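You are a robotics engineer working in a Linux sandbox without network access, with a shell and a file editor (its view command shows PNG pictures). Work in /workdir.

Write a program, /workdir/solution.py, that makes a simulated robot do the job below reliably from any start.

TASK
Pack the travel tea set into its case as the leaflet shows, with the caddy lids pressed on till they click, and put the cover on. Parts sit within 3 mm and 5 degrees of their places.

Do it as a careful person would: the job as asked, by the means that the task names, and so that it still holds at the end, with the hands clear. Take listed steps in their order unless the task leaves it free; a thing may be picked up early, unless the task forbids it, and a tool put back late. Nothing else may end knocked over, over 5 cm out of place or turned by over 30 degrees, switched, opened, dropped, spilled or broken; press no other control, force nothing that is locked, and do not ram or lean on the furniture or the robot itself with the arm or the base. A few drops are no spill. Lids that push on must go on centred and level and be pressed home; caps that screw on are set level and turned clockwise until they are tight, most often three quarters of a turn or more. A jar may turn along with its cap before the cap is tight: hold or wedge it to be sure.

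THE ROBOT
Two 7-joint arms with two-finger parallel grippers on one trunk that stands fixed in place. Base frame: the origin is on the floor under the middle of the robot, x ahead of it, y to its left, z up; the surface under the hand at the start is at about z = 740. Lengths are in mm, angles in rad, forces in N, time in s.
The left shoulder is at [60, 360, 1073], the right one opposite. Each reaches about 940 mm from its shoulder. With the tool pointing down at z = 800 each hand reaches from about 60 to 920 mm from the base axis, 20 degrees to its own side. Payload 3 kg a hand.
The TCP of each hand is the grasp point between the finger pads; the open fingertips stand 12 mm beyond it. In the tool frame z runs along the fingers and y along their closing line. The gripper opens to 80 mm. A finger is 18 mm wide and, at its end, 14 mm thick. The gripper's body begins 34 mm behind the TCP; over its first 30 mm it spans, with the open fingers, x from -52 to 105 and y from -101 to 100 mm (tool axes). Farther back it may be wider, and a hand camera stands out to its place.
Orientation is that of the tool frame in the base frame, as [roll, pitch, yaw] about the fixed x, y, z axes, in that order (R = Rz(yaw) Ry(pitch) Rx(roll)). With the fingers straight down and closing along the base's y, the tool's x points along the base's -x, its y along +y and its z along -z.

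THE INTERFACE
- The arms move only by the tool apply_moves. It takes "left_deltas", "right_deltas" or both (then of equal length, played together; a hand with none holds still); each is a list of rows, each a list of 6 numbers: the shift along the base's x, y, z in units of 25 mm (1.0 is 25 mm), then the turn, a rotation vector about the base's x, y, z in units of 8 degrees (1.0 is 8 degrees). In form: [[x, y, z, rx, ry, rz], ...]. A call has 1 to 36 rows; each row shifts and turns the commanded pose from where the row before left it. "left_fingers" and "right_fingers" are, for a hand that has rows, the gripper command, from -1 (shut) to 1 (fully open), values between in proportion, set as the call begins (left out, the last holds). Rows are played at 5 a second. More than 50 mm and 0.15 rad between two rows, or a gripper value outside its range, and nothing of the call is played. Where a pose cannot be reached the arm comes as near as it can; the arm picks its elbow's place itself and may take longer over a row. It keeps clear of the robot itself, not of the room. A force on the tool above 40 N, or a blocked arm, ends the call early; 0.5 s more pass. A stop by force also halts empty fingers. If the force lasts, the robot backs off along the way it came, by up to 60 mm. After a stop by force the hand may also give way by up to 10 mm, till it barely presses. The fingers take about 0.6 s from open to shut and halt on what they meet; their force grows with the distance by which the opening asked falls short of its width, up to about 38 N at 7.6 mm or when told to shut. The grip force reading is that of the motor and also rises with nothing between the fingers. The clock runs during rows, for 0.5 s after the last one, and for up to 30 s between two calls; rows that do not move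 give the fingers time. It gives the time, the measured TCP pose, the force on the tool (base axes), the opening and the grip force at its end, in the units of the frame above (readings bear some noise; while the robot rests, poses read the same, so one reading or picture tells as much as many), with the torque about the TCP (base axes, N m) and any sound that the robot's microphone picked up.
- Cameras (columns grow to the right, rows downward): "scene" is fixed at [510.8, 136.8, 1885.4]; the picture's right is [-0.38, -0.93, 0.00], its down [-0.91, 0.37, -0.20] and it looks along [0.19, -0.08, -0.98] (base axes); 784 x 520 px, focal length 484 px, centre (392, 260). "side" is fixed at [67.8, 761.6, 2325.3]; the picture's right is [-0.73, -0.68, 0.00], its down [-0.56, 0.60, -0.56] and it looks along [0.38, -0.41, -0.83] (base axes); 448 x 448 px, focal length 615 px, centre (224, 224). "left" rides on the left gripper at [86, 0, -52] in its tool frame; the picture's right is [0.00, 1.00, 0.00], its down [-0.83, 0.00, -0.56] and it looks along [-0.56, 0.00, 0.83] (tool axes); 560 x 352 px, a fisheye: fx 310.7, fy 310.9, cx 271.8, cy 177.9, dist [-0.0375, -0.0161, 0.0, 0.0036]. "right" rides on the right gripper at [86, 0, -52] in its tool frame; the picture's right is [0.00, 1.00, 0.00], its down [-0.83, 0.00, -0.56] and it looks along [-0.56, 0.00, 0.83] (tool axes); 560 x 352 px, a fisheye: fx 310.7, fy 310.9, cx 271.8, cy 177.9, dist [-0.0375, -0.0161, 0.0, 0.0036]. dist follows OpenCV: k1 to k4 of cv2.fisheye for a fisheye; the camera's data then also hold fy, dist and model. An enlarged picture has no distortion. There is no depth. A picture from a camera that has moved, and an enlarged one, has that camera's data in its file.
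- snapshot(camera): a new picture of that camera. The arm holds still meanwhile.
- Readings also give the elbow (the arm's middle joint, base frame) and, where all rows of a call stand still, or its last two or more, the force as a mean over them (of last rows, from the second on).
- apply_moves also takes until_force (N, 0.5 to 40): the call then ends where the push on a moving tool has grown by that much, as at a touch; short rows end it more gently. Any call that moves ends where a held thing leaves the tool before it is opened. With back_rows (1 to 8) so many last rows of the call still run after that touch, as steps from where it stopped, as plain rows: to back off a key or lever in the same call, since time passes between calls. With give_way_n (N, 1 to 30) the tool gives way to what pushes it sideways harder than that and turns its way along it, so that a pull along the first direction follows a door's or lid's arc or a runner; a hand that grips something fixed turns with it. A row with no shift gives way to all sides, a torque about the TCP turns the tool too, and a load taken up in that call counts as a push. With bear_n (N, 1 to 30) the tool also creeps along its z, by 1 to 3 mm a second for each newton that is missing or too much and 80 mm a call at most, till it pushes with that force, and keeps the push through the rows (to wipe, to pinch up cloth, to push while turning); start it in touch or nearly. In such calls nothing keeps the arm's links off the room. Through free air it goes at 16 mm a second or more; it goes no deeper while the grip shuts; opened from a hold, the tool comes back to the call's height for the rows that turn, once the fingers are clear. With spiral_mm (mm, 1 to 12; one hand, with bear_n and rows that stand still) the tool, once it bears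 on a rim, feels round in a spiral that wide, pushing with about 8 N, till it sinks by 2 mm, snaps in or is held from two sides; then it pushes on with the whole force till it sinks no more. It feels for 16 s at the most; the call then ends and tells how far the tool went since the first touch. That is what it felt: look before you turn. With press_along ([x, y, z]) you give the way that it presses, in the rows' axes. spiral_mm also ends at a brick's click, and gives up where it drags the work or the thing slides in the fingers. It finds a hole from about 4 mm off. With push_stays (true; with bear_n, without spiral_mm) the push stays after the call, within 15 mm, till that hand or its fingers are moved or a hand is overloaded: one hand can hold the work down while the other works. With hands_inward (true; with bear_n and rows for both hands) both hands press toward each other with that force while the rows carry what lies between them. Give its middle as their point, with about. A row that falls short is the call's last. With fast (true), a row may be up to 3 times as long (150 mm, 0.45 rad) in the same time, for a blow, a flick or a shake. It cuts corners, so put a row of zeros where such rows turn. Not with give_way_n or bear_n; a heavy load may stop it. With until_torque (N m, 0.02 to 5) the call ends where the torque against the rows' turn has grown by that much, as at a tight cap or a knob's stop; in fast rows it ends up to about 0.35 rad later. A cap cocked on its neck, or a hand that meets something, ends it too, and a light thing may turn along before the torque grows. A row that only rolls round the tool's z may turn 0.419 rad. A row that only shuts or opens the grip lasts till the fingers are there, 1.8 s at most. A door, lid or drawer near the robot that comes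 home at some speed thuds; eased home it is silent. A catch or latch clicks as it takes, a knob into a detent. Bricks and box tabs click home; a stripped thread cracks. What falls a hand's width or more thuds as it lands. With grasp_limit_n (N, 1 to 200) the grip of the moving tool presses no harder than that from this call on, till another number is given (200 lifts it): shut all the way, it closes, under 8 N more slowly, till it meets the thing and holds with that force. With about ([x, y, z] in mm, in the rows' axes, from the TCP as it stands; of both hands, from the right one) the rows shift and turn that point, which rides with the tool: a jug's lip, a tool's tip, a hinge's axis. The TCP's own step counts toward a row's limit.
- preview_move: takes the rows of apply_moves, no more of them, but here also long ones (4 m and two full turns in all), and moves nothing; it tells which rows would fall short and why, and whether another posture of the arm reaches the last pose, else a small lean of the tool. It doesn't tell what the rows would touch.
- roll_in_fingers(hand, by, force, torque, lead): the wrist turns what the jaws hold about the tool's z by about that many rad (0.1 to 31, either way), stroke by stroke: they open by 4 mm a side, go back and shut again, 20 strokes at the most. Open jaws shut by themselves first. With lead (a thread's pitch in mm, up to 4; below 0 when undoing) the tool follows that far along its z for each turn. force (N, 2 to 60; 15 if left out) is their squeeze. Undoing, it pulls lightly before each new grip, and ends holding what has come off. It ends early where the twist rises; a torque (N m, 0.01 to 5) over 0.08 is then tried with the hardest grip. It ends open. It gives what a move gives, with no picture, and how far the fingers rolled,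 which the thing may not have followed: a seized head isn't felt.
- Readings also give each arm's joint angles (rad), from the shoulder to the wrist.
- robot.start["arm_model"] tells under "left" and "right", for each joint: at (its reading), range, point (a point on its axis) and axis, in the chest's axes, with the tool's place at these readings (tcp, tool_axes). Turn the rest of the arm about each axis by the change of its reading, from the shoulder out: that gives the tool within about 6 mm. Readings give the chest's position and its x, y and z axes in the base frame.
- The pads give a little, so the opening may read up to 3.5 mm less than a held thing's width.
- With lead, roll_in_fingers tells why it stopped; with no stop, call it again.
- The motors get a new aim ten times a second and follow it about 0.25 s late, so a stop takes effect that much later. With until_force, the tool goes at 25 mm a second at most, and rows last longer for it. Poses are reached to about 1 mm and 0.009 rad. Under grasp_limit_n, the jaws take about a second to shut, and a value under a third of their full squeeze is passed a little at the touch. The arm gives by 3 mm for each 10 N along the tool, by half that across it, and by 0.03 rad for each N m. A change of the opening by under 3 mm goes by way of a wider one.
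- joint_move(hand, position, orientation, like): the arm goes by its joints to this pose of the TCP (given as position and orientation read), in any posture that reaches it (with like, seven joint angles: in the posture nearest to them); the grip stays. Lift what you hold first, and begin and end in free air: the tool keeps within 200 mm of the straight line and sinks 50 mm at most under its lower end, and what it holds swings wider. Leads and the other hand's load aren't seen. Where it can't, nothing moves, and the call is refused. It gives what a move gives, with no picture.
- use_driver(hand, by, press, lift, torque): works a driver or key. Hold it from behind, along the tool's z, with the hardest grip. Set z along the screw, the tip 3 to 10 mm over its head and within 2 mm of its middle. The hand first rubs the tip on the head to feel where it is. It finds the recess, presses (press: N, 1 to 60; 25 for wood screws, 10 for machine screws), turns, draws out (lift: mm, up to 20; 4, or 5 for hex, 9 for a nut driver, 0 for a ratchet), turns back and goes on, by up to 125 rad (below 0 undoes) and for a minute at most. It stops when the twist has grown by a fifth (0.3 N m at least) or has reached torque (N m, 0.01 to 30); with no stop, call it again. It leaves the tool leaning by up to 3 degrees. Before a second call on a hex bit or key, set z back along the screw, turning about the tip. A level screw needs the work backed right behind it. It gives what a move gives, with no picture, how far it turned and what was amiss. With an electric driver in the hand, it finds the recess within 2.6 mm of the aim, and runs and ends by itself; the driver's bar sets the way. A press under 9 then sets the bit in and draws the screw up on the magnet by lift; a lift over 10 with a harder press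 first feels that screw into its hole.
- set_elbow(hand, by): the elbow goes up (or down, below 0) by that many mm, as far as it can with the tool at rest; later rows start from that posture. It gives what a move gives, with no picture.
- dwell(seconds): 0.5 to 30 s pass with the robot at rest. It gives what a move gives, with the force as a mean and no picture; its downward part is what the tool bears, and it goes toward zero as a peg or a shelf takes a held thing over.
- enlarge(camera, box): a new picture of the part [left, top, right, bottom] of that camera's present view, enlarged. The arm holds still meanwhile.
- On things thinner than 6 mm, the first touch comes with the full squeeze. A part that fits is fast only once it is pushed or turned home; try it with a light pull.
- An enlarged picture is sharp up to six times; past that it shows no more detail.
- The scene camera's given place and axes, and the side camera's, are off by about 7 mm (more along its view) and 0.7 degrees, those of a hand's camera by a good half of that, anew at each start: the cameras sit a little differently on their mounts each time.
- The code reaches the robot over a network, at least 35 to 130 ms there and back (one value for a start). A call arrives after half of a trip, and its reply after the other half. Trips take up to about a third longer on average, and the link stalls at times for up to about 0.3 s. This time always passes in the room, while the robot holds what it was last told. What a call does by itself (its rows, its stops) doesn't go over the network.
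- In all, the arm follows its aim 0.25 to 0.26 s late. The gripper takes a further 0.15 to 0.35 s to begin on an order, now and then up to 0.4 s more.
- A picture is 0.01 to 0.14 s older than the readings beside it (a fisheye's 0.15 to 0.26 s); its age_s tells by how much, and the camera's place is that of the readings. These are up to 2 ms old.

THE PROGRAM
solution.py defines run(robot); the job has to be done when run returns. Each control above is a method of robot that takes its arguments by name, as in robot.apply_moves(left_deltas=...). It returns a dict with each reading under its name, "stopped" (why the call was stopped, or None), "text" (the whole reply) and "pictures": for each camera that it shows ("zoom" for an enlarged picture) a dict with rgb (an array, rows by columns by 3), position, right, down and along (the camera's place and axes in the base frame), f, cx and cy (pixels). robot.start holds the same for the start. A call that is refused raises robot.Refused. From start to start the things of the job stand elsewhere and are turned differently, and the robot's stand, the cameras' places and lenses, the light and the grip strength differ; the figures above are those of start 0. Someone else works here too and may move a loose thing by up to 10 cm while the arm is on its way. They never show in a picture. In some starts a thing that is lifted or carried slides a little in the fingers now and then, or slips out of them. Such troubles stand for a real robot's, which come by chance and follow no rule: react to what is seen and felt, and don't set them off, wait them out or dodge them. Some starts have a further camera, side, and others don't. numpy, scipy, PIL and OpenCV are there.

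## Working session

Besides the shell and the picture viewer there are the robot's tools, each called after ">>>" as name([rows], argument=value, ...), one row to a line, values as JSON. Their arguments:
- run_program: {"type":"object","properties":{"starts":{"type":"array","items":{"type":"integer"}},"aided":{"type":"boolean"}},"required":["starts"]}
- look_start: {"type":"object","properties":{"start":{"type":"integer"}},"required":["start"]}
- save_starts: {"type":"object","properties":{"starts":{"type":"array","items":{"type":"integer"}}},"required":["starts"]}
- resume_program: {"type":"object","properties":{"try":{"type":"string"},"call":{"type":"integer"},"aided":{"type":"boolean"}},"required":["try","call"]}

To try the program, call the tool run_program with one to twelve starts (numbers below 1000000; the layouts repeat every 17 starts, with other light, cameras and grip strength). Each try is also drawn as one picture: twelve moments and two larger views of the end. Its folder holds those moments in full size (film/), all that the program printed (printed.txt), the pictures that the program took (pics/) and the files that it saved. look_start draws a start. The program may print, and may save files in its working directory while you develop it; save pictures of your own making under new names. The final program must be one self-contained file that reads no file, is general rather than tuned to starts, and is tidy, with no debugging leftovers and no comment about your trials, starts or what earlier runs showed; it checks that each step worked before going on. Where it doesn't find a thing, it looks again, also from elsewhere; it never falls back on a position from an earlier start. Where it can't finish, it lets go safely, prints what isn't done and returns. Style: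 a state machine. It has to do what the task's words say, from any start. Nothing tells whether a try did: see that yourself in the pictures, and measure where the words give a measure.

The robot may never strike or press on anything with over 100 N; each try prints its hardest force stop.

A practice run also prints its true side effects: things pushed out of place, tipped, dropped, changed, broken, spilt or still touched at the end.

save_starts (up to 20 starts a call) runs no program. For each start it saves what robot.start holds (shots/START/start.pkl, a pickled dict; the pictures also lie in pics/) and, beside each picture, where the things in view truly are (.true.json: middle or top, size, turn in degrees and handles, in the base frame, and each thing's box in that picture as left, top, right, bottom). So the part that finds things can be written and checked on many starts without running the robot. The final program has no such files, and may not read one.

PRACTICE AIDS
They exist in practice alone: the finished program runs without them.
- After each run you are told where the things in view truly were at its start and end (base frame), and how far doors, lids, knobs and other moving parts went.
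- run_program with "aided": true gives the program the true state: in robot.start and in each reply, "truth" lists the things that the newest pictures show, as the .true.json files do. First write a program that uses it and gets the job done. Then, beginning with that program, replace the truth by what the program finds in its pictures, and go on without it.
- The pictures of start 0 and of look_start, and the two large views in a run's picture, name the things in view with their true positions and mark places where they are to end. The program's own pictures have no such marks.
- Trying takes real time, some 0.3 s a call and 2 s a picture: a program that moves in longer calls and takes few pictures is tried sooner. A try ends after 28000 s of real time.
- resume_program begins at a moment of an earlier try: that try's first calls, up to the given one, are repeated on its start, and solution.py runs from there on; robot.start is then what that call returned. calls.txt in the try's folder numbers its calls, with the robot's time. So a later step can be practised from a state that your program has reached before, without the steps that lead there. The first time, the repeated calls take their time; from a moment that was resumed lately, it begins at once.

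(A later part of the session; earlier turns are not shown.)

```bash
cd /workdir && cat src/d_robot.py src/e_plan.py
```

```text
# ---------------------------------------------------------------- the robot

TOOL_DOWN = np.diag([-1.0, 1.0, -1.0])
CAMERA_PLACE = np.array([86.0, 0.0, -52.0])     # in the tool frame
CAMERA_AXIS = np.array([-0.5624, 0.0, 0.8269])
FULL_OPENING = 80.0
HIGH = 910.0        # at this height of the TCP the hand clears everything on the table
ROW_UNITS = np.repeat([25.0, 8 * DEG], 3)
ELBOW_UP = [0.0, 0.0, 0.0, 2.2, 0.0, 0.9, 0.0]      # joint angles


class Trouble(Exception):
    """Something did not go as planned; the job takes stock and tries again."""


def tool_axes(yaw, tilt=0.0, lean=0.0):
    """Fingers down, tilted about their closing line (above 0: the camera rises), then that line leaned and turned."""
    angles = np.stack(np.broadcast_arrays(yaw, lean, tilt), -1)
    return Rotation.from_euler("ZXY", angles.reshape(-1, 3)).as_matrix().reshape(*angles.shape, 3) @ TOOL_DOWN


class Arm:
    """One arm: its readings, its reach and its moves."""
    UPPER_ARM, FOREARM, FOREARM_BEND, WRIST_OFFSET, HAND_LENGTH = 326.6, 392.8, 0.2116, 88.0, 207.0

    def __init__(self, rig, name):
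        self.rig, self.name, self.side = rig, name, 1 if name == "left" else -1
        self.shoulder = np.add(rig.start["chest position"], rig.start["arm_model"][name]["point"][0])
        self.home = make_pose(self.shoulder + (350, self.side * 70, -40), TOOL_DOWN)
        self.ready = make_pose(self.shoulder + (640, 0, -70), TOOL_DOWN)

    def reading(self, what):
        return self.rig.readings[f"{self.name}_{what}"]

    @property
    def pose(self):
        return make_pose(self.reading("position"), Rotation.from_euler("xyz", self.reading("orientation")).as_matrix())

    @property
    def width(self):
        return self.reading("width")

    @property
    def twisted(self):
        """Whether the elbow has strayed far from over the line from shoulder to wrist."""
        return abs(self.reading("joint angles")[2]) > 1.3

    def is_near(self, pose, slack):
        return norm(difference(pose, self.pose) / np.repeat([slack, slack / 75], 3)) < 1

    def bearing(self, position):
        return np.arctan2(position[..., 1] - self.shoulder[1], position[..., 0] - self.shoulder[0])

    def wrist(self, poses):
        """For tool poses, with the elbow up: the wrist's middle, and the direction from there to the tool's axis."""
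        flange = poses[..., :3, 3] - self.HAND_LENGTH * poses[..., :3, 2]
        outward = unit(np.cross(poses[..., :3, 2], np.cross(UP, flange - self.shoulder)))
        return flange - self.WRIST_OFFSET * outward, outward

    def posture(self, poses):
        """For tool poses, with the elbow up: the reach to spare, the sine of the wrist's bend and the hand's turn.

        The turn is that of the last joint: 0 with the camera toward the shoulder.
        """
        wrist, outward = self.wrist(poses)
        line = wrist - self.shoulder
        span = norm(line)
        cosine = (span ** 2 + self.FOREARM ** 2 - self.UPPER_ARM ** 2) / (2 * span * self.FOREARM)
        slope = np.arcsin(line[..., 2] / span) - np.arccos(np.clip(cosine, -1, 1)) - self.FOREARM_BEND
        forearm = unit(line * (1, 1, 0)) * np.cos(slope)[..., None] + UP * np.sin(slope)[..., None]
        turn = np.arctan2(-self.side * (outward * poses[..., :3, 1]).sum(-1), -(outward * poses[..., :3, 0]).sum(-1))
        spare = self.UPPER_ARM + self.FOREARM - span
        return spare, (forearm * outward).sum(-1), wrap(turn + np.pi / 4) - np.pi / 4

    def reaches(self, poses, spare=2.0):
        left, bend, turn = self.posture(poses)
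        return (left > spare) & (left < 400) & (bend > -0.15) & (turn > -202 * DEG) & (turn < 105 * DEG)

    def split(self, pose):
        """A pose as (x, y, z, yaw, tilt, lean), the yaw within the hand's range."""
        yaw, lean, tilt = Rotation.from_matrix(pose[:3, :3] @ TOOL_DOWN).as_euler("ZXY")
        middle = self.bearing(pose[:3, 3]) - self.side * np.pi / 4
        return np.r_[pose[:3, 3], wrap(yaw - middle) + middle, tilt, lean]

    def between(self, first, last, shares):
        a, b = self.split(first), self.split(last)
        return np.array([make_pose(x[:3], tool_axes(*x[3:])) for x in a + np.outer(shares, b - a)])

    def drawn_in(self, pose, radius):
        outward = (pose[:3, 3] - self.shoulder) * (1, 1, 0)
        return shifted(pose, -unit(outward) * max(norm(outward) - radius, 0))

    def way(self, first, last, wide_load=False):
        """The stops from first to last and the poses on the way.

        The hand is drawn in first if it cannot turn far out, or if its load would sweep the back of the table.
        """
        for radius in (2000, 780, 740, 700, 660, 620)[wide_load:]:
            stops = [first, self.drawn_in(first, radius), self.drawn_in(last, radius), last]
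            poses = np.vstack([self.between(a, b, np.linspace(0, 1, 30)) for a, b in zip(stops, stops[1:])])
            spare = self.posture(poses)[0]
            if spare.min() > min(spare[0], spare[-1], 10) - 1:
                break
        return stops, poses

    def route(self, stops, stride):
        """Poses, one a row, through the stops; the steps are shorter near each stop."""
        poses = [self.pose]
        for stop in stops:
            change = self.split(stop) - self.split(poses[-1])
            if len(poses) > 1 and not change.round(2).any():
                continue
            count = int(1.3 * max(norm(change[:3]) / stride, abs(change[3:]).sum() / 0.14)) + 1
            shares = np.arange(1, count + 1) / count
            poses += list(self.between(poses[-1], stop, shares - 0.28 * np.sin(2 * np.pi * shares) / (2 * np.pi)))
        return poses

    def apply(self, rows, opening=None, **options):
        if opening is not None:
            options[f"{self.name}_fingers"] = float(np.clip(2 * opening / FULL_OPENING - 1, -1, 1))
        return self.rig.call("apply_moves", **{f"{self.name}_deltas": np.round(rows, 5).tolist()}, **options)

    def play(self, stops, stride=46.0, rest=1, **options):
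        """Goes through the stops. Returns why a touch stopped the arm early, or None."""
        poses = self.route(stops, stride)
        poses += poses[-1:] * rest
        for first in range(0, len(poses) - 1, 36):
            leg = poses[first:first + 37]
            stopped = self.apply([difference(b, a) / ROW_UNITS for a, b in zip(leg, leg[1:])], **options)["stopped"]
            if stopped:
                return stopped
            if not self.is_near(leg[-1], 30):
                raise Trouble(f"the {self.name} arm fell short of where it was sent")
        return None

    def move(self, *stops, slack=6.0, **options):
        """Goes through the stops in free air."""
        for way in (stops, stops[-1:]):
            stopped = self.play(way, **options)
            if stopped:
                raise Trouble(f"the {self.name} arm {stopped}")
            if self.is_near(stops[-1], slack):
                return
        raise Trouble(f"the {self.name} arm did not get where it was sent")

    def swing(self, target, **options):
        """Goes to about the target, high over the table, with the fingers open."""
        self.leave_home()
        stops = self.way(shifted(self.pose, UP * max(HIGH - self.pose[2, 3], 0)), target)[0]
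        self.move(*stops, slack=30.0, opening=FULL_OPENING, **options)

    def by_joints(self, pose):
        """For the way between home and ready: the upper arm passes the vertical, where rows may flip the shoulder."""
        self.rig.call("joint_move", hand=self.name, position=pose[:3, 3].tolist(), like=ELBOW_UP,
                      orientation=Rotation.from_matrix(pose[:3, :3]).as_euler("xyz").tolist())

    def leave_home(self):
        if self.is_near(self.home, 30):
            self.by_joints(self.ready)

    def park(self):
        """Goes home, out of the scene camera's view of the table."""
        if not self.is_near(self.home, 30):
            self.swing(self.ready, rest=0)
            self.by_joints(self.home)

    def trim(self, target, point=np.zeros(3), tolerance=0.5, turn=0.9 * DEG, tries=4):
        """Brings a point of the tool's frame to where the target has it. A turn smaller than the given one is left."""
        for _ in range(tries):
            miss = carry(target, point) - carry(self.pose, point)
            if norm(difference(target, self.pose)[3:]) > turn:
                self.move(target)
            elif norm(miss * (1, 1, 0.6)) > tolerance:
                self.move(shifted(self.pose, miss))
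            else:
                return

    def grip(self, opening, rows=4, **options):
        self.apply(np.zeros((rows, 6)), opening, **options)

    def viewpoint(self, target, distance, axes):
        """The tool pose from which the camera looks at the target; far out, it looks more aslant than asked."""
        across = unit(np.cross(target - self.shoulder, UP))
        for slant in np.arange(0, 50, 4) * DEG:
            turned = rot(across * slant) @ axes
            level, sight = target - turned @ CAMERA_PLACE, turned @ CAMERA_AXIS
            pose = make_pose(level - max(distance, (level[2] - HIGH) / min(sight[2], -0.3)) * sight, turned)
            if self.reaches(pose, 15):
                return pose
        return None


def hand_part(block, tool):
    foot = np.r_[(block.low[:2] + block.high[:2]) / 2, block.low[2]]
    return Thing(Kind("hand", "black", [Block(block.low - foot, block.high - foot)]), tool @ make_pose(foot))


class Rig:
    """The robot's arms and cameras."""

    def __init__(self, robot):
        self.robot, self.start, self.readings = robot, robot.start, dict(robot.start)
        self.arms = [Arm(self, "left"), Arm(self, "right")]
        self.mounts = {camera: np.zeros(6) for camera in ("scene", "left", "right")}

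    def call(self, control, **arguments):
        reply = getattr(self.robot, control)(**arguments)
        self.readings.update({"heard": None, **reply})
        return reply

    def lens(self, camera):
        """The camera's whole view, from where it is now."""
        data = self.start["pictures"][camera]
        for arm in self.arms:
            if arm.name == camera:
                axes = Rotation.from_euler("xyz", self.start[f"{camera}_orientation"]).as_matrix()
                moved = arm.pose @ inverse(make_pose(self.start[f"{camera}_position"], axes))
                data = dict(data, position=carry(moved, data["position"]),
                            **{key: moved[:3, :3] @ data[key] for key in ("right", "down", "along")})
        return Lens(data, self.mounts[camera])

    def _enlarge(self, camera, low, high):
        return self.call("enlarge", camera=camera, box=np.r_[low, high].round(1).tolist())["pictures"]["zoom"]

    def look(self, camera, points):
        """An enlarged picture of the part of the camera's view that holds the points."""
        lens = self.lens(camera)
        pixels = np.clip(lens.project(points), 0, lens.size)
        low, high = pixels.min(0) - 4, pixels.max(0) + 4
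        half = np.maximum(high - low, 60) / 2
        middle = np.clip((low + high) / 2, np.minimum(half, lens.size / 2), np.maximum(lens.size - half, lens.size / 2))
        data = self._enlarge(camera, np.maximum(middle - half, 0), np.minimum(middle + half, lens.size))
        blockers = [hand_part(block, arm.pose) for arm in self.arms
                    for block in fingers(arm.width) + (HAND_BODY[:1] if arm.name == camera else HAND_BODY)]
        return View(data, self.mounts[camera], blockers)

    def panorama(self, corners, mm_per_pixel=0.8):
        """The scene camera's view of a flat region, put together from enlarged pictures."""
        lens = self.lens("scene")
        zoom = max(1.0, 1 / (mm_per_pixel * lens.pixels_per_mm(corners.mean(0))))
        outline = lens.project(corners).astype(np.float32)
        low, high = np.maximum(outline.min(0), 0), np.minimum(outline.max(0), lens.size)
        tile = lens.size / zoom
        counts = np.ceil((high - low) / (tile - 2)).astype(int)
        whole = dict(lens.data, f=lens.data["f"] * zoom, cx=(lens.data["cx"] - low[0]) * zoom,
                     cy=(lens.data["cy"] - low[1]) * zoom)
        whole["rgb"] = np.zeros((*np.ceil((high - low) * zoom).astype(int)[::-1], 3), np.uint8)
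        for index in np.ndindex(*counts):
            corner = np.minimum(low + (tile - 2) * index, lens.size - tile)
            square = (corner + tile * np.array([(0, 0), (1, 0), (1, 1), (0, 1)])).astype(np.float32)
            if cv2.intersectConvexConvex(square, cv2.convexHull(outline))[0] > 0:
                data = self._enlarge("scene", corner, corner + tile)
                scale = whole["f"] / data["f"]
                warp = np.array([[scale, 0, whole["cx"] - 0.5 - scale * (data["cx"] - 0.5)],
                                 [0, scale, whole["cy"] - 0.5 - scale * (data["cy"] - 0.5)]])
                cv2.warpAffine(data["rgb"], warp, whole["rgb"].shape[1::-1], whole["rgb"], cv2.INTER_LINEAR,
                               cv2.BORDER_TRANSPARENT)
        return View(whole, self.mounts["scene"])


# ---------------------------------------------------------------- planning grasps

class Relief:
    """The heights of things over the table, widened by a choice of margins."""

    def __init__(self, things, table):
        self.low = WORKSPACE[0] - 100
        self.heights = np.full(np.rint(np.ptp(WORKSPACE, axis=0) + 200).astype(int), table, np.float32)
        for thing in things:
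            points = carry(thing.pose, thing.kind.fine_skin)
            cells = np.clip((points[:, :2] - self.low + 0.5).astype(int), 0, np.array(self.heights.shape) - 1)
            np.maximum.at(self.heights, tuple(cells.T), points[:, 2].astype(np.float32))
        self.widened = {}

    def rise(self, poses, points, margin):
        """For each pose, how far it must go up for its points to clear everything."""
        if margin not in self.widened:
            disc = norm(np.moveaxis(np.mgrid[-margin:margin + 1, -margin:margin + 1], 0, -1)) < margin + 0.5
            self.widened[margin] = cv2.dilate(self.heights, disc.astype(np.uint8))
        rows = (make_pose((*-self.low, 0)) @ poses).reshape(-1, 4, 4)[:, :3].swapaxes(0, 1).astype(np.float32)
        columns, rises = np.c_[points, np.ones(len(points))].T.astype(np.float32), np.zeros(rows.shape[1])
        for first in range(0, len(rises), 64):
            x, y, z = rows[:, first:first + 64] @ columns
            under = cv2.remap(self.widened[margin], y, x, cv2.INTER_NEAREST, borderMode=cv2.BORDER_REPLICATE)
            rises[first:first + 64] = (under - z).max(1)
        return rises.reshape(poses.shape[:-2])


BODY_POINTS = np.vstack([block.skin(14.0) for block in HAND_BODY])
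WRIST_POINTS = np.vstack([circle(0, 0, y, 55, 14.0)[0][:, [0, 2, 1]] for y in range(-90, 91, 15)])
MARGINS = {1: 6.0, 2: 3.5, 3: 2.2, 5: 1.0, 8: 0.3, 12: 0.0}      # room beside the fingers, and its cost


def finger_points(opening):
    return np.vstack([block.skin(4.6) for block in fingers(opening)])


def hand_points(opening):
    return np.vstack([finger_points(opening), BODY_POINTS])


class Manner(Enum):
    LIFT = auto()
    TUG = auto()            # pinched, it slides along the table
    HOOK = auto()           # it slides along the table with the fingers spread in its mouth
    DRAG = auto()           # it slides under the fingertips that press on it
    PUSH = auto()           # it slides or rolls ahead of the fingers


def styles(thing, manner):
    """Ways to take hold, as (height of the pads' middle, their offset from the axis, tilt, lean, cost)."""
    kind, grips = thing.kind, thing.kind.grips
    slants = [(tilt, 0) for tilt in (-26, -20, -14, -8, 0, 8, 14, 20, 26, 32, 38, 44)]
    if kind is COVER:
        slants = [(0, lean) for lean in range(-36, 37, 6)]
    elif thing.toppled:
        band = kind.skin[kind.skin[:, 1] > kind.skin[:, 1].max() - 0.3, 2]
        heights = [(height, 0) for height in np.linspace(band.min(), band.max(), 1 + int(np.ptp(band) / 9))]
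        heights += [(band.max() + 4, 2)] + [(band.min() - under, under / 2) for under in (4, 9, 10.5, 12)]
        return np.array([(height, offset, tilt * DEG, 0, cost + (abs(height - kind.height / 2) + abs(offset)) / 15)
                         for height, cost in heights for offset in ((0, -30, 30) if kind.across else (0,))
                         for tilt in range(-175, 180, 10)])
    elif manner is Manner.HOOK:
        radius, height = kind.mouth
        room = np.sqrt(radius ** 2 - 14.5 ** 2) - 8.5
        grips = [(height - 7, share * room, 2 + 2 * share) for share in (0, 0.5, 1)]
        slants = [(tilt, 0) for tilt in (8, 26, 32, 38, 44, 49)]
    return np.array([(tips + 9 * (np.cos(tilt) + abs(np.sin(tilt))), shift, tilt, lean, cost)
                     for tips, offset, cost in grips for tilt, lean in np.array(slants) * DEG
                     for shift in {offset, -offset}])


def grasps(kind, ways, yaws):
    """Tool poses in a thing's frame, by style and by turn about its axis."""
    tools = [make_pose((offset, 0, height), tool_axes(0.0, tilt, lean)) @ make_pose(-3 * UP)
             for height, offset, tilt, lean, _ in ways]
    return np.array([upright(*kind.hold) @ upright(0, 0, 0, yaw) for yaw in yaws]) @ np.array(tools)[:, None]


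def poses_of(positions, axes):
    """An array of poses from arrays of positions and of axes that broadcast together."""
    poses = np.tile(np.eye(4), (*np.broadcast_shapes(positions.shape[:-1], axes.shape[:-2]), 1, 1))
    poses[..., :3, :3], poses[..., :3, 3] = axes, positions
    return poses


@dataclass
class Plan:
    arm: Arm
    thing: Thing
    goal: np.ndarray        # the thing's pose at the end
    grasp: np.ndarray       # the tool's pose in the thing's frame
    opening: float          # of the fingers as they come down
    manner: Manner
    cost: float
    pick: np.ndarray = None     # the tool's pose when it took hold
    attempts: int = 0           # to seat the thing


def cheapest(plans):
    return min(filter(None, plans), key=lambda plan: plan.cost, default=None)


def least_cost(plans):
    return min((plan.cost for plan in plans), default=np.inf)


class Planner:
    """Chooses the arm and the grasp that take a thing from where it is to a goal."""

    def __init__(self, arms, thing, others, table, manner=Manner.LIFT):
        self.arms, self.thing, self.table, self.manner = arms, thing, table, manner
        self.relief, self.own_relief = Relief(others, table), Relief([thing], table - 100)
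        kind, ways = thing.kind, styles(thing, manner)
        width = np.ptp(kind.skin[:, 1]) if thing.toppled else kind.width
        self.opening = 0.0 if manner in (Manner.HOOK, Manner.PUSH) else width + kind.spread
        self.fingers = finger_points(self.opening)
        self.yaws = np.arange(0, 360, 180 if kind.across else 7.5) * DEG
        self.grasps, self.prices = grasps(kind, ways, self.yaws), ways[:, -1]
        self.usable = manner is Manner.HOOK or self.passes_thing(thing.pose @ self.grasps)
        self.picks = self.rate(thing.pose, True)

    def passes_thing(self, poses):
        """Whether the hand can come down to the tool poses without meeting the thing itself."""
        return self.own_relief.rise(poses, hand_points(self.opening + 4), 3) < -0.3

    def rate_tools(self, arm, poses, wanted):
        """The cost of each wanted pose of the tool, and the room beside the fingers there."""
        possible = wanted & (poses[..., 2, 2] < -0.45)
        for lift in (0, 60):
            possible[possible] = arm.reaches(make_pose(UP * lift) @ poses[possible])
        possible[possible] = self.relief.rise(poses[possible], BODY_POINTS, 10) < -4
        wrists = arm.wrist(poses[possible])[0]
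        wrists = poses_of(wrists, rot(np.outer(arm.bearing(wrists), UP)).reshape(-1, 3, 3))
        possible[possible] = self.relief.rise(wrists, WRIST_POINTS, 10) < -8
        room, cost = np.zeros(possible.shape), np.full(possible.shape, np.inf)
        for margin, price in MARGINS.items():
            possible[possible] = self.relief.rise(poses[possible], self.fingers, margin) < -1
            room[possible], cost[possible] = margin, price
        tools = poses[room > 0]
        spare, bend, turn = arm.posture(tools)
        strain = 4 * np.exp(-spare / 8) + np.exp((0.1 - bend) / 0.2) + ((turn + 0.6) / 2.2) ** 2
        slant = (np.arccos(np.minimum(-tools[:, 2, 2], 1)) / (31 * DEG)) ** 2
        cost[room > 0] += strain + slant + 40 * tools[:, 2, 1] ** 2 * (self.thing.kind is not COVER)
        return cost, room

    def rate(self, pose, wanted):
        """For each arm, the ratings of the wanted grasps on the thing at that pose."""
        return {arm: self.rate_tools(arm, pose @ self.grasps, wanted & self.usable) for arm in self.arms}

    def plan(self, arm, goal, grasp, room, cost):
        wider = np.clip(2 * room - 4, 0, 9) if self.manner in (Manner.LIFT, Manner.TUG) else 0
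        return Plan(arm, self.thing, goal, grasp, min(self.opening + wider, FULL_OPENING), self.manner, cost)

    def akin(self, ratings):
        """The grasps that hold the thing like one of those rated possible."""
        possible = np.any([np.isfinite(cost) for cost, _ in ratings.values()], 0)
        return possible if self.thing.kind.period == 2 * np.pi else possible.any(1, keepdims=True)

    def way_is_free(self, arm, start, goal, grasp, room=8):
        if self.manner is Manner.LIFT:
            return arm.reaches(arm.way(shifted(start @ grasp, UP * 60), shifted(goal @ grasp, UP * 60))[1], 0.0).all()
        path = arm.between(start @ grasp, goal @ grasp, np.linspace(0, 1, 16))
        skin = carry(inverse(grasp), self.thing.kind.skin + UP * 3)
        margin = next((margin for margin in (8, 5, 2) if self.relief.rise(path[0], skin, margin) < 0), 0)
        return (arm.reaches(path).all() and self.relief.rise(path[1:], skin, margin).max() < 0
                and self.relief.rise(path, hand_points(self.opening), int(min(room, 8))).max() < -3)

    def link(self, start, picks, goal, places):
        """The cheapest plan from start to goal with the rated grasps, or None."""
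        kind, plans = self.thing.kind, []
        spins = self.yaws[:, None] - self.yaws
        allowed = np.abs(wrap(spins, kind.period)) < 0.01 if kind.period else np.ones(spins.shape, bool)
        for arm in self.arms:
            (pick, room), (place, _) = picks[arm], places[arm]
            rows = np.flatnonzero(np.isfinite(pick.min(1) + place.min(1)))
            first, last = (arm.posture(pose @ self.grasps[rows])[2] for pose in (start, goal))
            costs = self.prices[rows, None, None] + pick[rows, :, None] + place[rows, None]
            costs = np.where(allowed, costs + 0.4 * abs(first[:, :, None] - last[:, None]), np.inf)
            for row, i, j in zip(*np.unravel_index(np.argsort(costs, None)[:30], costs.shape)):
                grasp, end = self.grasps[rows[row], i], goal @ upright(0, 0, 0, spins[j, i])
                if np.isfinite(costs[row, i, j]) and self.way_is_free(arm, start, end, grasp):
                    plans.append(self.plan(arm, end, grasp, room[rows[row], i], costs[row, i, j]))
                    break
        return cheapest(plans)

    def direct(self, goal):
        return self.link(self.thing.pose, self.picks, goal, self.rate(goal, self.akin(self.picks)))

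    def by_way_of(self, spots, goal, later):
        """The first leg of a way to the goal on which the thing is put down at one of the spots, or None.

        later is the planner for the second leg.
        """
        places, ways = later.rate(goal, True), []
        if not (self.akin(self.picks).any() and later.akin(places).any()):
            return None
        for spot in islice((spot for spot in spots if self.relief.rise(spot, self.thing.kind.skin, 12) < 1), 600):
            first = self.direct(spot)
            second = first and later.link(spot, later.rate(spot, later.akin(places)), goal, places)
            if second:
                first.cost += second.cost
                ways.append(first)
                if len(ways) == 16:
                    break
        return cheapest(ways)

    def righting(self, places):
        """The move that does most to stand a fallen thing up: it is set on its edge at one of the places, and settles.

        If it will still lie then, its top shall point to the shoulder, for the next move.
        """
        kind, plans = self.thing.kind, []
        yaws, tilts = (grid.ravel() * DEG for grid in np.mgrid[0:360:30, -48:64:6])
        for arm, (pick, room) in self.picks.items():
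            prices = self.prices + pick.min(1)
            for style in sorted(np.flatnonzero(prices < 14), key=prices.__getitem__):
                grasp = self.grasps[style, pick[style].argmin()]
                axes = tool_axes(yaws, tilts) @ grasp[:3, :3].T
                leans = np.arccos(np.clip(axes[:, 2, 2], -1, 1)) / DEG
                rests = kind.resting[np.minimum(leans + 12, 180).astype(int)]
                level = axes[:, :, 2] * (1, 1, 0)
                lowest = (axes[:, 2] @ kind.skin.T).min(1, keepdims=True)
                goals = poses_of(places[:, None] - level * kind.height / 2 - lowest * UP, axes)
                facing = unit(arm.shoulder - places) @ unit(level).T
                costs = prices[style] + rests / 5 + abs(leans - rests) / 20 + (rests > 0) * (14 - 4 * facing)
                costs += self.rate_tools(arm, goals @ grasp, costs < least_cost(plans))[0]
                best = np.unravel_index(costs.argmin(), costs.shape)
                if costs[best] < least_cost(plans) and self.way_is_free(arm, self.thing.pose, goals[best], grasp):
                    plans.append(self.plan(arm, goals[best], grasp, room[style, pick[style].argmin()], costs[best]))
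        return cheapest(plans)

    def push(self, crowding):
        """The push with shut fingers that does most to lessen the crowding, a cost of where the thing's middle is."""
        thing, plans = self.thing, []
        gaps, heights, yaws, tilts = (grid.ravel() for grid in np.meshgrid(
            range(24, 76, 4), (self.table + 17, thing.middle[2] + 11), range(0, 360, 30), range(-26, 43, 13)))
        for way in heading(np.arange(0, 360, 15) * DEG):
            gains = {far: crowding(thing.middle) - crowding(thing.middle + far * way) for far in (35, 60, 85)}
            if max(gains.values()) < 0.3:
                continue
            behind = thing.middle * (1, 1, 0) - np.outer(gaps, way) + np.outer(heights, UP)
            tools = poses_of(behind, tool_axes(yaws * DEG, tilts * DEG))
            usable = self.passes_thing(tools)
            for arm in self.arms:
                costs, room = self.rate_tools(arm, tools, usable)
                best = (costs + gaps / 8).argmin()
                for far, gain in gains.items():
                    goal, grasp = shifted(thing.pose, far * way), inverse(thing.pose) @ tools[best]
                    cost = costs[best] - 2 * gain if gain > 0.3 else np.inf
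                    if cost < least_cost(plans) and self.way_is_free(arm, thing.pose, goal, grasp, room[best]):
                        plans.append(self.plan(arm, goal, grasp, room[best], cost))
        return cheapest(plans)
```

```bash
cd /workdir && sed -n 296,470p src/f_job.py
```

```text
        """A tug on the case, if it stands so far out that a place in it is hard to reach."""
        slots = self.open_slots()
        places = np.array([slot.place for slot in slots])
        shoulders = np.array([self.nearest_arm(self.candidates(slot)[0].position).shoulder for slot in slots])

        def stretch(pose):
            return norm((carry(pose, places) - shoulders)[:, :2]).max()

        if stretch(self.case.pose) < EASY_REACH + 12 or any(slot.thing for slot in self.slots[1:4]):
            return None
        planner = self.planner(self.case, self.loose, Manner.TUG)
        steps = [np.array([x, y, 0, 0, 0, turn * DEG]) for x in range(-130, 1, 10) for y in range(-60, 61, 10)
                 for turn in (0, -6, 6, -12, 12)]
        goals = (nudged(self.case.pose, step) for step in sorted(steps, key=lambda s: norm(s[:2]) + 50 * abs(s[5])))
        plans = (planner.direct(goal) for goal in goals if stretch(goal) < EASY_REACH)
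        return next(filter(None, plans), None)

    def drag_plan(self, cover):
        """A pull on the cover's top that brings its handle within reach."""
        arm = self.nearest_arm(cover.position)
        inward = (arm.shoulder - cover.position) * (1, 1, 0)
        axes = tool_axes(arm.bearing(cover.position), -26 * DEG)
        tool = make_pose(cover.position + 74 * unit(inward) + UP * COVER_TOP - axes @ FINGERTIP, axes)
        if norm(inward) < 880 or not arm.reaches(tool):
            return None
        goal = shifted(cover.pose, inward - 850 * unit(inward))
        return Plan(arm, cover, goal, inverse(cover.pose) @ tool, 0.0, Manner.DRAG, 0.0)

    def best_move(self, pairs, due):
        """For pairs of a thing and a slot: the best plan, and its slot if it ends there."""
        thing, slot = pairs[0]
        options = [(self.planner(t).direct(self.goal(s)), s) for t, s in pairs if s in due and not t.toppled]
        plan, target = min((option for option in options if option[0]), key=lambda o: o[0].cost, default=(None, None))
        if plan and (plan.cost < 12 or thing.kind is COVER):
            return plan, target
        if thing.kind is COVER and self.stands_on_table(thing):
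            detour = self.drag_plan(thing)
        else:
            detour = (self.righting_plan(thing) if thing.toppled
                      else self.detour(thing, self.spots(thing), self.goal(slot), self.planner(thing)))
            if not (plan or detour):
                detour = self.push_plan(thing) or self.clearing_plan(thing)
        if not (plan or detour):
            raise Trouble(f"no way to take the {slot.name}")
        return (detour, None) if cheapest([plan, detour]) is detour else (plan, target)

    # ---- moves and looks

    def travel(self, arm, target, opening=None):
        """Up, across and down to the target, high enough for the hand and what it holds."""
        arm.leave_home()
        held = self.held if self.plan and arm is self.arm else None
        relief = Relief(self.others(held), self.table)
        points = hand_points(arm.width if held else FULL_OPENING)
        if held:
            points = np.vstack([points, carry(inverse(self.plan.grasp), held.kind.skin)])
        stops, path = arm.way(arm.pose, target, bool(held) and held.kind is COVER)
        level = (path[:, 2, 3] + relief.rise(path, points, 16)).max() + 12
        stops = [shifted(stop, UP * max(level - stop[2, 3], 0)) for stop in stops]
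        arm.move(*stops, target, opening=opening, stride=32.0 if held else 46.0, rest=2)

    def park(self, but=None):
        for arm in self.rig.arms:
            if arm is not but or arm.twisted:
                arm.park()

    def come_down(self):
        """Lowers the fingers to their planned place at the thing."""
        arm, thing = self.arm, self.plan.thing
        pick = thing.pose @ self.plan.grasp
        above = self.over(thing, pick, 16)
        arm.move(above)
        arm.trim(above, tolerance=0.8, tries=2)
        if arm.play([pick], 8.0, until_force=7.0):
            raise Trouble(f"the fingers met something beside the {thing.kind.name}")
        arm.trim(pick, tolerance=0.8, tries=2)

    def let_go(self):
        """Frees the fingers and draws them straight up."""
        arm, thing = self.arm, self.plan.thing
        width = arm.width + 0.6 if self.is_holding() else self.plan.opening - thing.kind.spread
        arm.grip(0.0 if self.plan.manner is Manner.HOOK else max(width, thing.kind.width) + thing.kind.spread)
        self.held = None
        rise = self.over(thing, arm.pose, 45)[2, 3] - arm.pose[2, 3]
        arm.move(shifted(arm.pose, UP * max(rise, 10)), stride=20.0, rest=2)

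    def over(self, thing, pose, clearance):
        """The tool pose raised until the TCP stands that far over the thing's top."""
        return shifted(pose, UP * (thing.skin()[:, 2].max() + clearance - pose[2, 3]))

    def raised(self, goal, margin, clearance):
        """The tool pose at which the held thing hangs that far over all that is within the margin of its goal."""
        rise = Relief(self.others(self.held), self.table).rise(goal, self.held.kind.skin, margin)
        return shifted(goal, UP * (rise + clearance)) @ self.plan.grasp

    def look_around(self, point, radius, height):
        return self.rig.look(self.arm.name, surroundings(point, radius, height))

    def look_at(self, thing, margin):
        skin = thing.skin()
        foot = np.r_[thing.middle[:2], skin[:, 2].min()]
        return self.look_around(foot, norm(skin[:, :2] - foot[:2]).max() + margin, np.ptp(skin[:, 2]))

    def watch(self, point):
        """A view from the idle hand of a place on the table, and of the cover over it."""
        foot = np.r_[point[:2], self.table]
        arm, middle = self.idle_arm, foot + UP * 50
        viewpoint = arm.viewpoint(middle, 420.0, tool_axes(-arm.side * 45 * DEG, -15 * DEG))
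        if viewpoint is not None and not arm.is_near(viewpoint, 30):
            arm.swing(viewpoint, rest=2)
        return self.rig.look(arm.name, surroundings(foot, 175.0, 170.0))

    def views_of_case(self, arm, case, stands):
        """Pictures of the case; a stand is the hand's turn, tilt and lean, its aim aside and its distance."""
        views = []
        for turn, tilt, lean, aside, distance in stands:
            axes = tool_axes(arm.bearing(case.position) - arm.side * turn * DEG, tilt * DEG, lean * DEG)
            pose = arm.viewpoint(case.position + UP * CASE_TOP + aside * axes[:, 1] * (1, 1, 0), distance, axes)
            if pose is not None:
                arm.swing(pose, rest=2)
                views.append(self.rig.look(arm.name, case.middle + 1.2 * (case.skin() - case.middle)))
        return views

    def touch_cork(self, arm, case):
        """The height of the table, from a touch on the nearest corner of the case's cork."""
        corners = carry(case.pose, np.array([(x, y, CASE_TOP) for x in (-122, 122) for y in (-78, 78)]))
        point = corners[norm(corners - arm.shoulder).argmin()]
        for tilt in np.arange(0, -25, -6) * DEG:
            pose = make_pose(point + UP * (FINGERTIP[2] + 10), tool_axes(arm.bearing(point), tilt))
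            if arm.reaches(pose, 8):
                break
        arm.swing(shifted(pose, UP * 120))
        arm.move(shifted(pose, UP * 60), pose, opening=0.0)
        touched = arm.play([shifted(pose, -UP * 16)], 1.3, until_force=4.0)
        height = carry(arm.pose, finger_points(0.0))[:, 2].min() - CASE_TOP
        if not touched or abs(height - case.position[2]) > 5:
            raise Trouble("the cork is not where it was seen")
        return height

    def examine(self, kind, site, guesses):
        """Looks at a site from several sides for a thing of the kind, however it lies. Returns whether it is there."""
        arm, views = self.nearest_arm(site), [self.search.view.part(surroundings(site - UP * 40, 200.0, 100.0))]
        self.park(but=arm)
        for turn, tilt in np.array([(-40, 0), (20, 28), (90, 0)]) * DEG:
            viewpoint = arm.viewpoint(site, 260.0, tool_axes(arm.bearing(site) - arm.side * turn, tilt))
            if viewpoint is not None:
                arm.swing(viewpoint, rest=2)
                views.append(self.rig.look(arm.name, surroundings(site - UP * 40, 90.0, 90.0)))
        places = [self.case.pose @ upright(*slot.place) for slot in self.slots]
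        guesses = guesses + [place for place in places if norm(place[:2, 3] - site[:2]) < 50]
        return self.note(find_fallen(kind, site, views, self.others(), self.table, guesses))

    def note(self, thing):
        """Adds what was found, if anything, to the loose things. Returns whether there was something."""
        if thing and self.stands_on_table(thing):
            thing.pose = upright(*thing.middle[:2], self.table, yaw_of(thing.pose))
        self.loose += [thing] if thing else []
        return bool(thing)

    def overview(self):
        """Two pictures of the case's contents, from opposite sides."""
        self.park(but=self.rig.arms[0])
        views = self.views_of_case(self.rig.arms[0], self.case, ((160, 18, 0, 0, 240), (10, 0, 0, 0, 270)))
        if not self.refit(self.case, views):
            raise Trouble("the case is not where it was")
        return views

    def look_in_stacks(self):
        """Looks for a missing cup in the packed ones: one that has dropped into another is easily taken for it."""
        cups = [slot.thing for slot in self.topmost() if slot.kind is CUP]
        views = self.overview() if cups and CUP in self.missing() else []
        for cup in cups:
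            if CUP in self.missing():
                stack = [other for other in self.packed() if norm(other.position - cup.position) < 15]
                top = fit_from([cup.pose, shifted(cup.pose, UP * NESTING)], CUP, views, self.others(*stack), FREE)
```

```bash
cd /workdir && cat src/a_shapes.py | head -330
```

```text
"""Packs the travel tea set into its case in the leaflet's order and puts the cover on.

Lengths are in mm and angles in rad. A pose is a 4 x 4 matrix in the base frame.
Every thing has a 3-D model that is fitted to the edges in the pictures.
"""
from dataclasses import dataclass
from enum import Enum, auto
from functools import cached_property
from itertools import islice

import cv2
import numpy as np
from scipy.optimize import least_squares, linear_sum_assignment
from scipy.spatial.transform import Rotation

DEG = np.pi / 180
UP = np.array([0.0, 0.0, 1.0])


# ---------------------------------------------------------------- poses

def rot(vector):
    return Rotation.from_rotvec(vector).as_matrix()


def rotvec(matrix):
    return Rotation.from_matrix(matrix).as_rotvec()


def make_pose(position=(0, 0, 0), matrix=np.eye(3)):
    pose = np.eye(4)
    pose[:3, :3], pose[:3, 3] = matrix, position
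    return pose


def upright(x, y, z, yaw=0.0):
    return make_pose((x, y, z), rot(UP * yaw))


def shifted(pose, shift):
    return make_pose(pose[:3, 3] + shift, pose[:3, :3])


def nudged(pose, step):
    """The pose shifted by step[:3] and turned about its own origin by step[3:] (base axes)."""
    return make_pose(pose[:3, 3] + step[:3], rot(step[3:]) @ pose[:3, :3])


def difference(pose, origin):
    """The step that nudges origin onto pose."""
    return np.r_[pose[:3, 3] - origin[:3, 3], rotvec(pose[:3, :3] @ origin[:3, :3].T)]


def inverse(pose):
    return np.linalg.inv(pose)


def carry(pose, points):
    return points @ pose[:3, :3].T + pose[:3, 3]


def norm(vectors):
    return np.linalg.norm(vectors, axis=-1)


def unit(vectors):
    return vectors / (norm(vectors)[..., None] + 1e-12)


def wrap(angle, period=2 * np.pi):
    return (angle + period / 2) % period - period / 2


def yaw_of(pose):
    return np.arctan2(pose[1, 0] - pose[0, 1], pose[0, 0] + pose[1, 1])


def lean_of(pose):
    return np.arccos(np.clip(pose[2, 2], -1, 1))


def heading(angle):
    return np.stack([np.cos(angle), np.sin(angle), np.zeros_like(angle)], -1)


def along(corners, spacing):
    """Evenly spread points on a polyline, with their tangents."""
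    corners = np.asarray(corners, float)
    points, tangents = [], []
    for a, b in zip(corners[:-1], corners[1:]):
        count = max(1, round(norm(b - a) / spacing))
        points.append(a + (np.arange(count)[:, None] + 0.5) / count * (b - a))
        tangents.append(np.tile(unit(b - a), (count, 1)))
    return np.vstack(points), np.vstack(tangents)


def joined(pairs):
    return tuple(np.vstack(column) for column in zip(*pairs))


def circle(x, y, z, radius, spacing):
    angle = np.linspace(0, 2 * np.pi, max(12, round(2 * np.pi * radius / spacing)), endpoint=False)
    return radius * heading(angle) + (x, y, z), heading(angle + np.pi / 2)


def rectangle(x0, x1, y0, y1, z, spacing):
    return along([(x0, y0, z), (x1, y0, z), (x1, y1, z), (x0, y1, z), (x0, y0, z)], spacing)


# ---------------------------------------------------------------- solids
# A solid gives its signed distance, points on its skin, and the edges seen from an eye point.

class Section:
    """A polygon with a table of its signed distances."""
    CELL, MARGIN = 0.25, 6.0

    def __init__(self, corners):
        self.corners = np.array(corners, float)
        self.low = self.corners.min(0) - self.MARGIN
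        self.high = self.corners.max(0) + self.MARGIN
        columns, rows = np.rint((self.high - self.low) / self.CELL).astype(int) + 1
        mask = np.zeros((rows, columns), np.uint8)
        cv2.fillPoly(mask, [np.rint((self.corners - self.low) / self.CELL).astype(np.int32)], 1)
        outside, inside = (cv2.distanceTransform(m, cv2.DIST_L2, 5) for m in (1 - mask, mask))
        self.table = (outside - np.maximum(inside - 1, 0)) * self.CELL

    def distance(self, a, b):
        ca, cb = np.clip(a, self.low[0], self.high[0]), np.clip(b, self.low[1], self.high[1])
        rows = np.rint((cb - self.low[1]) / self.CELL).astype(int)
        columns = np.rint((ca - self.low[0]) / self.CELL).astype(int)
        return self.table[rows, columns] + np.maximum(abs(a - ca), abs(b - cb))


class Lathe:
    """A profile of (radius, height) turned about z; it starts and ends on the axis, from below."""

    def __init__(self, profile, creases):
        self.profile, self.creases = np.array(profile, float), creases
        self.section = Section(np.vstack([self.profile, self.profile[::-1] * (-1, 1)]))
        self.normals = unit(np.diff(self.profile, axis=0))[:, ::-1] * (1, -1)

    def distance(self, points):
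        return self.section.distance(np.hypot(points[..., 0], points[..., 1]), points[..., 2])

    def skin(self, spacing):
        rings = np.vstack([along(self.profile, spacing)[0], self.profile[1:-1]])
        return np.vstack([circle(0, 0, z, r, spacing)[0] for r, z in rings])

    def edges(self, eye):
        found = []
        for i, (r, z) in enumerate(self.profile[1:-1], 1):
            points, tangents = circle(0, 0, z, r, 2.5)
            sight = eye - points
            outward = (sight[:, :2] * points[:, :2]).sum(1) / r
            below, above = (nr * outward + nz * sight[:, 2] > 0 for nr, nz in self.normals[i - 1:i + 1])
            keep = (below != above) | (below & (i in self.creases))
            found.append((points[keep], tangents[keep]))
        for (r0, z0), (r1, z1), (nr, nz) in zip(self.profile, self.profile[1:], self.normals):
            cosine = (nr * r0 + nz * (z0 - eye[2])) / (nr * np.hypot(eye[0], eye[1]) + 1e-9)
            if abs(cosine) < 1 and abs(z1 - z0) > 2.5:
                for angle in np.arctan2(eye[1], eye[0]) + np.arccos(cosine) * np.array([-1, 1]):
                    found.append(along([r0 * heading(angle) + UP * z0, r1 * heading(angle) + UP * z1], 2.5))
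        return joined(found)


class LippedLathe(Lathe):
    """A lathe whose rim, given by the (radius, height) of its edges, is drawn out to a pouring lip toward +x."""

    def __init__(self, profile, creases, rim):
        super().__init__(profile, creases)
        angles = np.linspace(-0.4, 0.4, 27)
        self.lip = [(r * heading(angles) + UP * z, heading(angles + np.pi / 2)) for r, z in rim]
        self.neck = self.profile[:, 1].max() - 18

    def _drawn_out(self, points, sign=1):
        angle = np.arctan2(points[..., 1], points[..., 0])
        share = np.clip((points[..., 2] - self.neck) / 18, 0, 1)
        return points + sign * (4.7 * share * np.exp(-(angle / 0.18) ** 2))[..., None] * heading(angle)

    def distance(self, points):
        return super().distance(self._drawn_out(points, -1))

    def skin(self, spacing):
        return self._drawn_out(super().skin(spacing))

    def edges(self, eye):
        points, tangents = super().edges(eye)
        plain = (abs(np.arctan2(points[:, 1], points[:, 0])) > 0.4) | (points[:, 2] < self.neck)
        points, tangents = joined([(points[plain], tangents[plain]), *self.lip])
        return self._drawn_out(points), unit(self._drawn_out(points + 0.1 * tangents) - self._drawn_out(points))


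class Tube:
    """A round bar along knots of (x, z, radius) in the plane y = 0."""

    def __init__(self, knots, has_mouth=False):
        self.knots, self.has_mouth = np.array([(x, 0, z, r) for x, z, r in knots], float), has_mouth

    def distance(self, points):
        nearest = np.inf
        for a, b in zip(self.knots, self.knots[1:]):
            run = b[:3] - a[:3]
            share = np.clip((points - a[:3]) @ run / (run @ run), 0, 1)
            gap = norm(points - a[:3] - share[..., None] * run) - a[3] - share * (b[3] - a[3])
            nearest = np.minimum(nearest, gap)
        return nearest

    def skin(self, spacing):
        spine, tangents = along(self.knots, spacing)
        across = np.cross(unit(tangents[:, :3]), (0, 1, 0))
        angles = np.arange(0, 2 * np.pi, min(spacing / self.knots[:, 3].max(), 1.0))
        return np.vstack([spine[:, :3] + spine[:, 3:] * (np.cos(a) * across + (0, np.sin(a), 0)) for a in angles])

    def edges(self, eye):
        spine, tangents = along(self.knots, 2.0)
        middle, radius, tangents = spine[:, :3], spine[:, 3:], unit(tangents[:, :3])
        side = np.cross(tangents, unit(eye - middle))
        keep = norm(side) > 0.4
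        flanks = [((middle + sign * radius * unit(side))[keep], tangents[keep]) for sign in (-1, 1)]
        axes = np.array([np.cross((0, 1, 0), tangents[-1]), (0, 1, 0), tangents[-1]])
        mouth, run = circle(0, 0, 0, radius[-1, 0], 2.0)
        return joined(flanks + [(self.knots[-1, :3] + mouth @ axes, run @ axes)] * self.has_mouth)


class Bar:
    """A section of (y, z) drawn out along x."""

    def __init__(self, corners, half_length, creases):
        self.section, self.half = Section(corners), half_length
        self.ring = np.array(corners + corners[:1], float)
        lines = [along([(-half_length, *corners[i]), (half_length, *corners[i])], 5.0) for i in creases]
        ends = [along(np.c_[np.full(len(self.ring), x), self.ring], 2.0) for x in (-half_length, half_length)]
        self.lines = joined(lines + ends)

    def distance(self, points):
        return np.maximum(self.section.distance(points[..., 1], points[..., 2]), abs(points[..., 0]) - self.half)

    def skin(self, spacing):
        ring = np.vstack([along(self.ring, spacing)[0], self.ring])
        places = np.linspace(-self.half, self.half, round(2 * self.half / spacing) + 1)
        return np.vstack([np.c_[np.full(len(ring), x), ring] for x in places])

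    def edges(self, eye):
        return self.lines


class Block:
    """A box between two corners, with the edges that are to be looked for."""

    def __init__(self, low, high, lines=(np.empty((0, 3)), np.empty((0, 3)))):
        self.low, self.high, self.lines = np.minimum(low, high), np.maximum(low, high), lines

    def distance(self, points):
        return np.maximum(self.low - points, points - self.high).max(-1)

    def skin(self, spacing):
        ticks = [np.linspace(a, b, int(np.ceil((b - a) / spacing)) + 1) for a, b in zip(self.low, self.high)]
        faces = [[t[[0, -1]] if i == k else t for i, t in enumerate(ticks)] for k in range(3)]
        return np.vstack([np.stack(np.meshgrid(*face), -1).reshape(-1, 3) for face in faces])

    def edges(self, eye):
        return self.lines


class Hood(Block):
    """A box that is open below."""

    def skin(self, spacing):
        points = super().skin(spacing)
        return points[(points[:, 2] > self.low[2]) | (abs(points[:, :2]) == self.high[:2]).any(1)]


# ---------------------------------------------------------------- the tea set

CASE_TOP, CASE_RIM, POCKET_FLOOR, SLOT_FLOOR, COVER_TOP = 36.0, 26.0, 18.0, 29.0, 80.5
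POCKETS = {"cup 1": (-98, -56, 22), "cup 2": (-32, -56, 22), "cup 3": (34, -56, 22),
           "blue": (103, -50, 23), "red": (103, 50, 23), "pitcher": (34, 50, 28), "teapot": (-66, 50, 33)}
SCOOP_SLOT, TEAPOT_SLOT = (-86, 26, -20, 10), (-126, -6, 41, 59)


def depth_in_pockets(points):
    """How far points of the case's frame lie inside the outline of a pocket (below 0: outside all)."""
    x, y = points[..., 0], points[..., 1]
    depths = [r - np.hypot(x - px, y - py) for px, py, r in POCKETS.values()]
    depths += [np.minimum.reduce([x - x0, x1 - x, y - y0, y1 - y]) for x0, x1, y0, y1 in (SCOOP_SLOT, TEAPOT_SLOT)]
    return np.max(depths, 0)


class Insert(Block):
    """The case's cork insert with its pockets."""

    def __init__(self):
        outlines = [circle(x, y, CASE_TOP, r, 5.0) for x, y, r in POCKETS.values()]
        outlines += [rectangle(*box, CASE_TOP, 5.0) for box in (SCOOP_SLOT, TEAPOT_SLOT)]
        points, tangents = joined(outlines)
        keep = depth_in_pockets(points) < 0.1
        super().__init__((-135, -90, POCKET_FLOOR), (135, 90, CASE_TOP), (points[keep], tangents[keep]))

    def distance(self, points):
        return np.maximum(super().distance(points), depth_in_pockets(points))

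    def skin(self, spacing):
        points = super().skin(spacing)
        return points[depth_in_pockets(points) < 0]

    def edges(self, eye):
        """The pockets and the cork's sides, but for a side so aslant that its two edges cannot be told apart."""
        points, tangents = rectangle(-135, 135, -90, 90, CASE_TOP, 5.0)
        facing = (np.cross(tangents, UP) * unit(eye - points)).sum(1)
        upper, lower = (facing < 0.04) | (facing > 0.25), facing > 0.25
        return joined([self.lines, (points[upper], tangents[upper]),
                       (points[lower] - UP * (CASE_TOP - CASE_RIM), tangents[lower])])


@dataclass(eq=False)
class Kind:
    """A sort of thing. Its frame stands in the middle of its foot, z up."""
    name: str
    colour: str
    solids: list
    period: float = 0.0     # the turn about z after which it looks the same; 0 for a round thing
    rims: tuple = ()        # (radius, height) of the circles that it shows from above
    width: float = 0.0      # between the pads
    grips: tuple = ()       # (height of the fingertips, offset of the pads from its axis, cost)
    mouth: tuple = ()       # (radius, height) of the opening by which it can be drawn along the table
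    spread: float = 5.0     # by how much the fingers open to leave it
    across: bool = False    # the pads must close along its y
    squeeze: float = 20.0
    jolts: tuple = ()       # x, y, z and turn by which a fit may be off, since it took one edge for another
    hold: tuple = (0, 0, 0, 0)      # x, y, z and turn of the frame in which the grips are given
```

```bash
cd /workdir && cat dev/drop.py; cat mk.sh; ls dev; cat dev/drv8.py 2>/dev/null
```

```text
# dev only: lets things fall on purpose, to practise the recovery
import random as _random
_DROP = dict(p=0.6, again=0.0, seen=set(), last=None, kinds=None)
_move = Arm.move
_travel = Job.travel
def _tv(self, arm, target, opening=None):
    held = self.held if self.plan and arm is self.arm else None
    key = self.slot.name if self.slot else held and held.kind.name
    if held and not held.toppled and _D["state"] == "carry" and (not _DROP["kinds"] or held.kind in _DROP["kinds"]) and _random.random() < (_DROP["again"] if key in _DROP["seen"] else _DROP["p"]):
        _DROP["seen"].add(key)
        def mv(a, *stops, opening=None, stride=32.0, rest=2):
            poses = a.route(stops, stride); rows = [difference(q, p) / ROW_UNITS for p, q in zip(poses, poses[1:])] + [np.zeros(6)] * 4
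            k = _random.randint(min(3, len(rows) - 4), len(rows) - 4); a.apply(rows[:min(k, 36)]); k > 36 and a.apply(rows[36:k]); a.apply(rows[k:k + 4], a.width + 9); a.apply(np.zeros((3, 6)), 0.0)
            _DROP["last"] = held; _w("  DROPPED", held.kind.name, k, len(rows))
            raise Trouble("dropped on purpose")
        Arm.move = mv
        try: _travel(self, arm, target, opening)
        finally: Arm.move = _move
    if held: _DROP["seen"].add(key)
    _travel(self, arm, target, opening)
Job.travel = _tv
#!/bin/bash
cd /workdir; cat src/*.py ${1:+dev/$1.py} ${2:+dev/$2.py} > solution.py; python -m py_compile solution.py && wc -l solution.py
cal.py
calib0.py
calib1.py
calib2.py
chk_posture.py
col.py
drop.py
drv1.py
drv2.py
drv3.py
drv4.py
drv5.py
drv6.py
drv7.py
drv8.py
drv9.py
drvR.py
fk0.py
fv.py
lg.sh
lib.py
mont.py
p1.py
probe_lib.py
rect.py
rect2.py
st.py
sv.py
t1.py
t10.py
t11.py
t12.py
t13.py
t14.py
t15.py
t16.py
t17.py
t18.py
t2.py
t3.py
t4.py
t5.py
t6.py
t7.py
t8.py
t9.py
tune.py
vis0.py
wrap.py


# dev driver: parts of the job in another order, with things dropped on purpose
exec(open("/workdir/dev/drop.py").read())
_DROP.update(p=0.85, again=0.45); _D["cap"] = 50
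def _ticket():
    for i in range(1000):
        try: os.mkdir(f"/workdir/tmp/tickets/{i}"); return i
        except FileExistsError: pass
        except OSError: return _random.randrange(12)
_init = Job.__init__
def _ini(self, robot):
    _init(self, robot)
    pick = [0, 1, 2, 3, 0, 2, 3, 0, 1, 2, 3, 0][_ticket() % 12]; _w("VARIANT", pick)
    first = [(3, 4), (5, 6), (7, 8, 9), (10,)][pick]
    for s in self.slots: s.step -= 20 * (s.step in first)
    order = sorted(self.slots, key=lambda s: s.step); cover = self.slots[-1]
    Job.open_slots = lambda self: [s for s in order if not s.thing]
    if pick == 3:
        _DROP.update(p=1.0, again=0.8); Job.inspect = lambda self: (setattr(self, "inspected", True), State.CHOOSE)[1]
        _miss = Job.missing; Job.case_plan = Job.early_plan = lambda self: None
        _fca = Job.find_case_again
        def fca(self, search):
            Job.missing = lambda self: [COVER]
            try: _fca(self, search)
            finally: Job.missing = _miss
        Job.find_case_again = fca
        _ch = Job.choose; Job.choose = lambda self: State.FINISH if cover.thing else _ch(self)
    Job.case_plan = Job.early_plan = lambda self: None
Job.__init__ = _ini
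```

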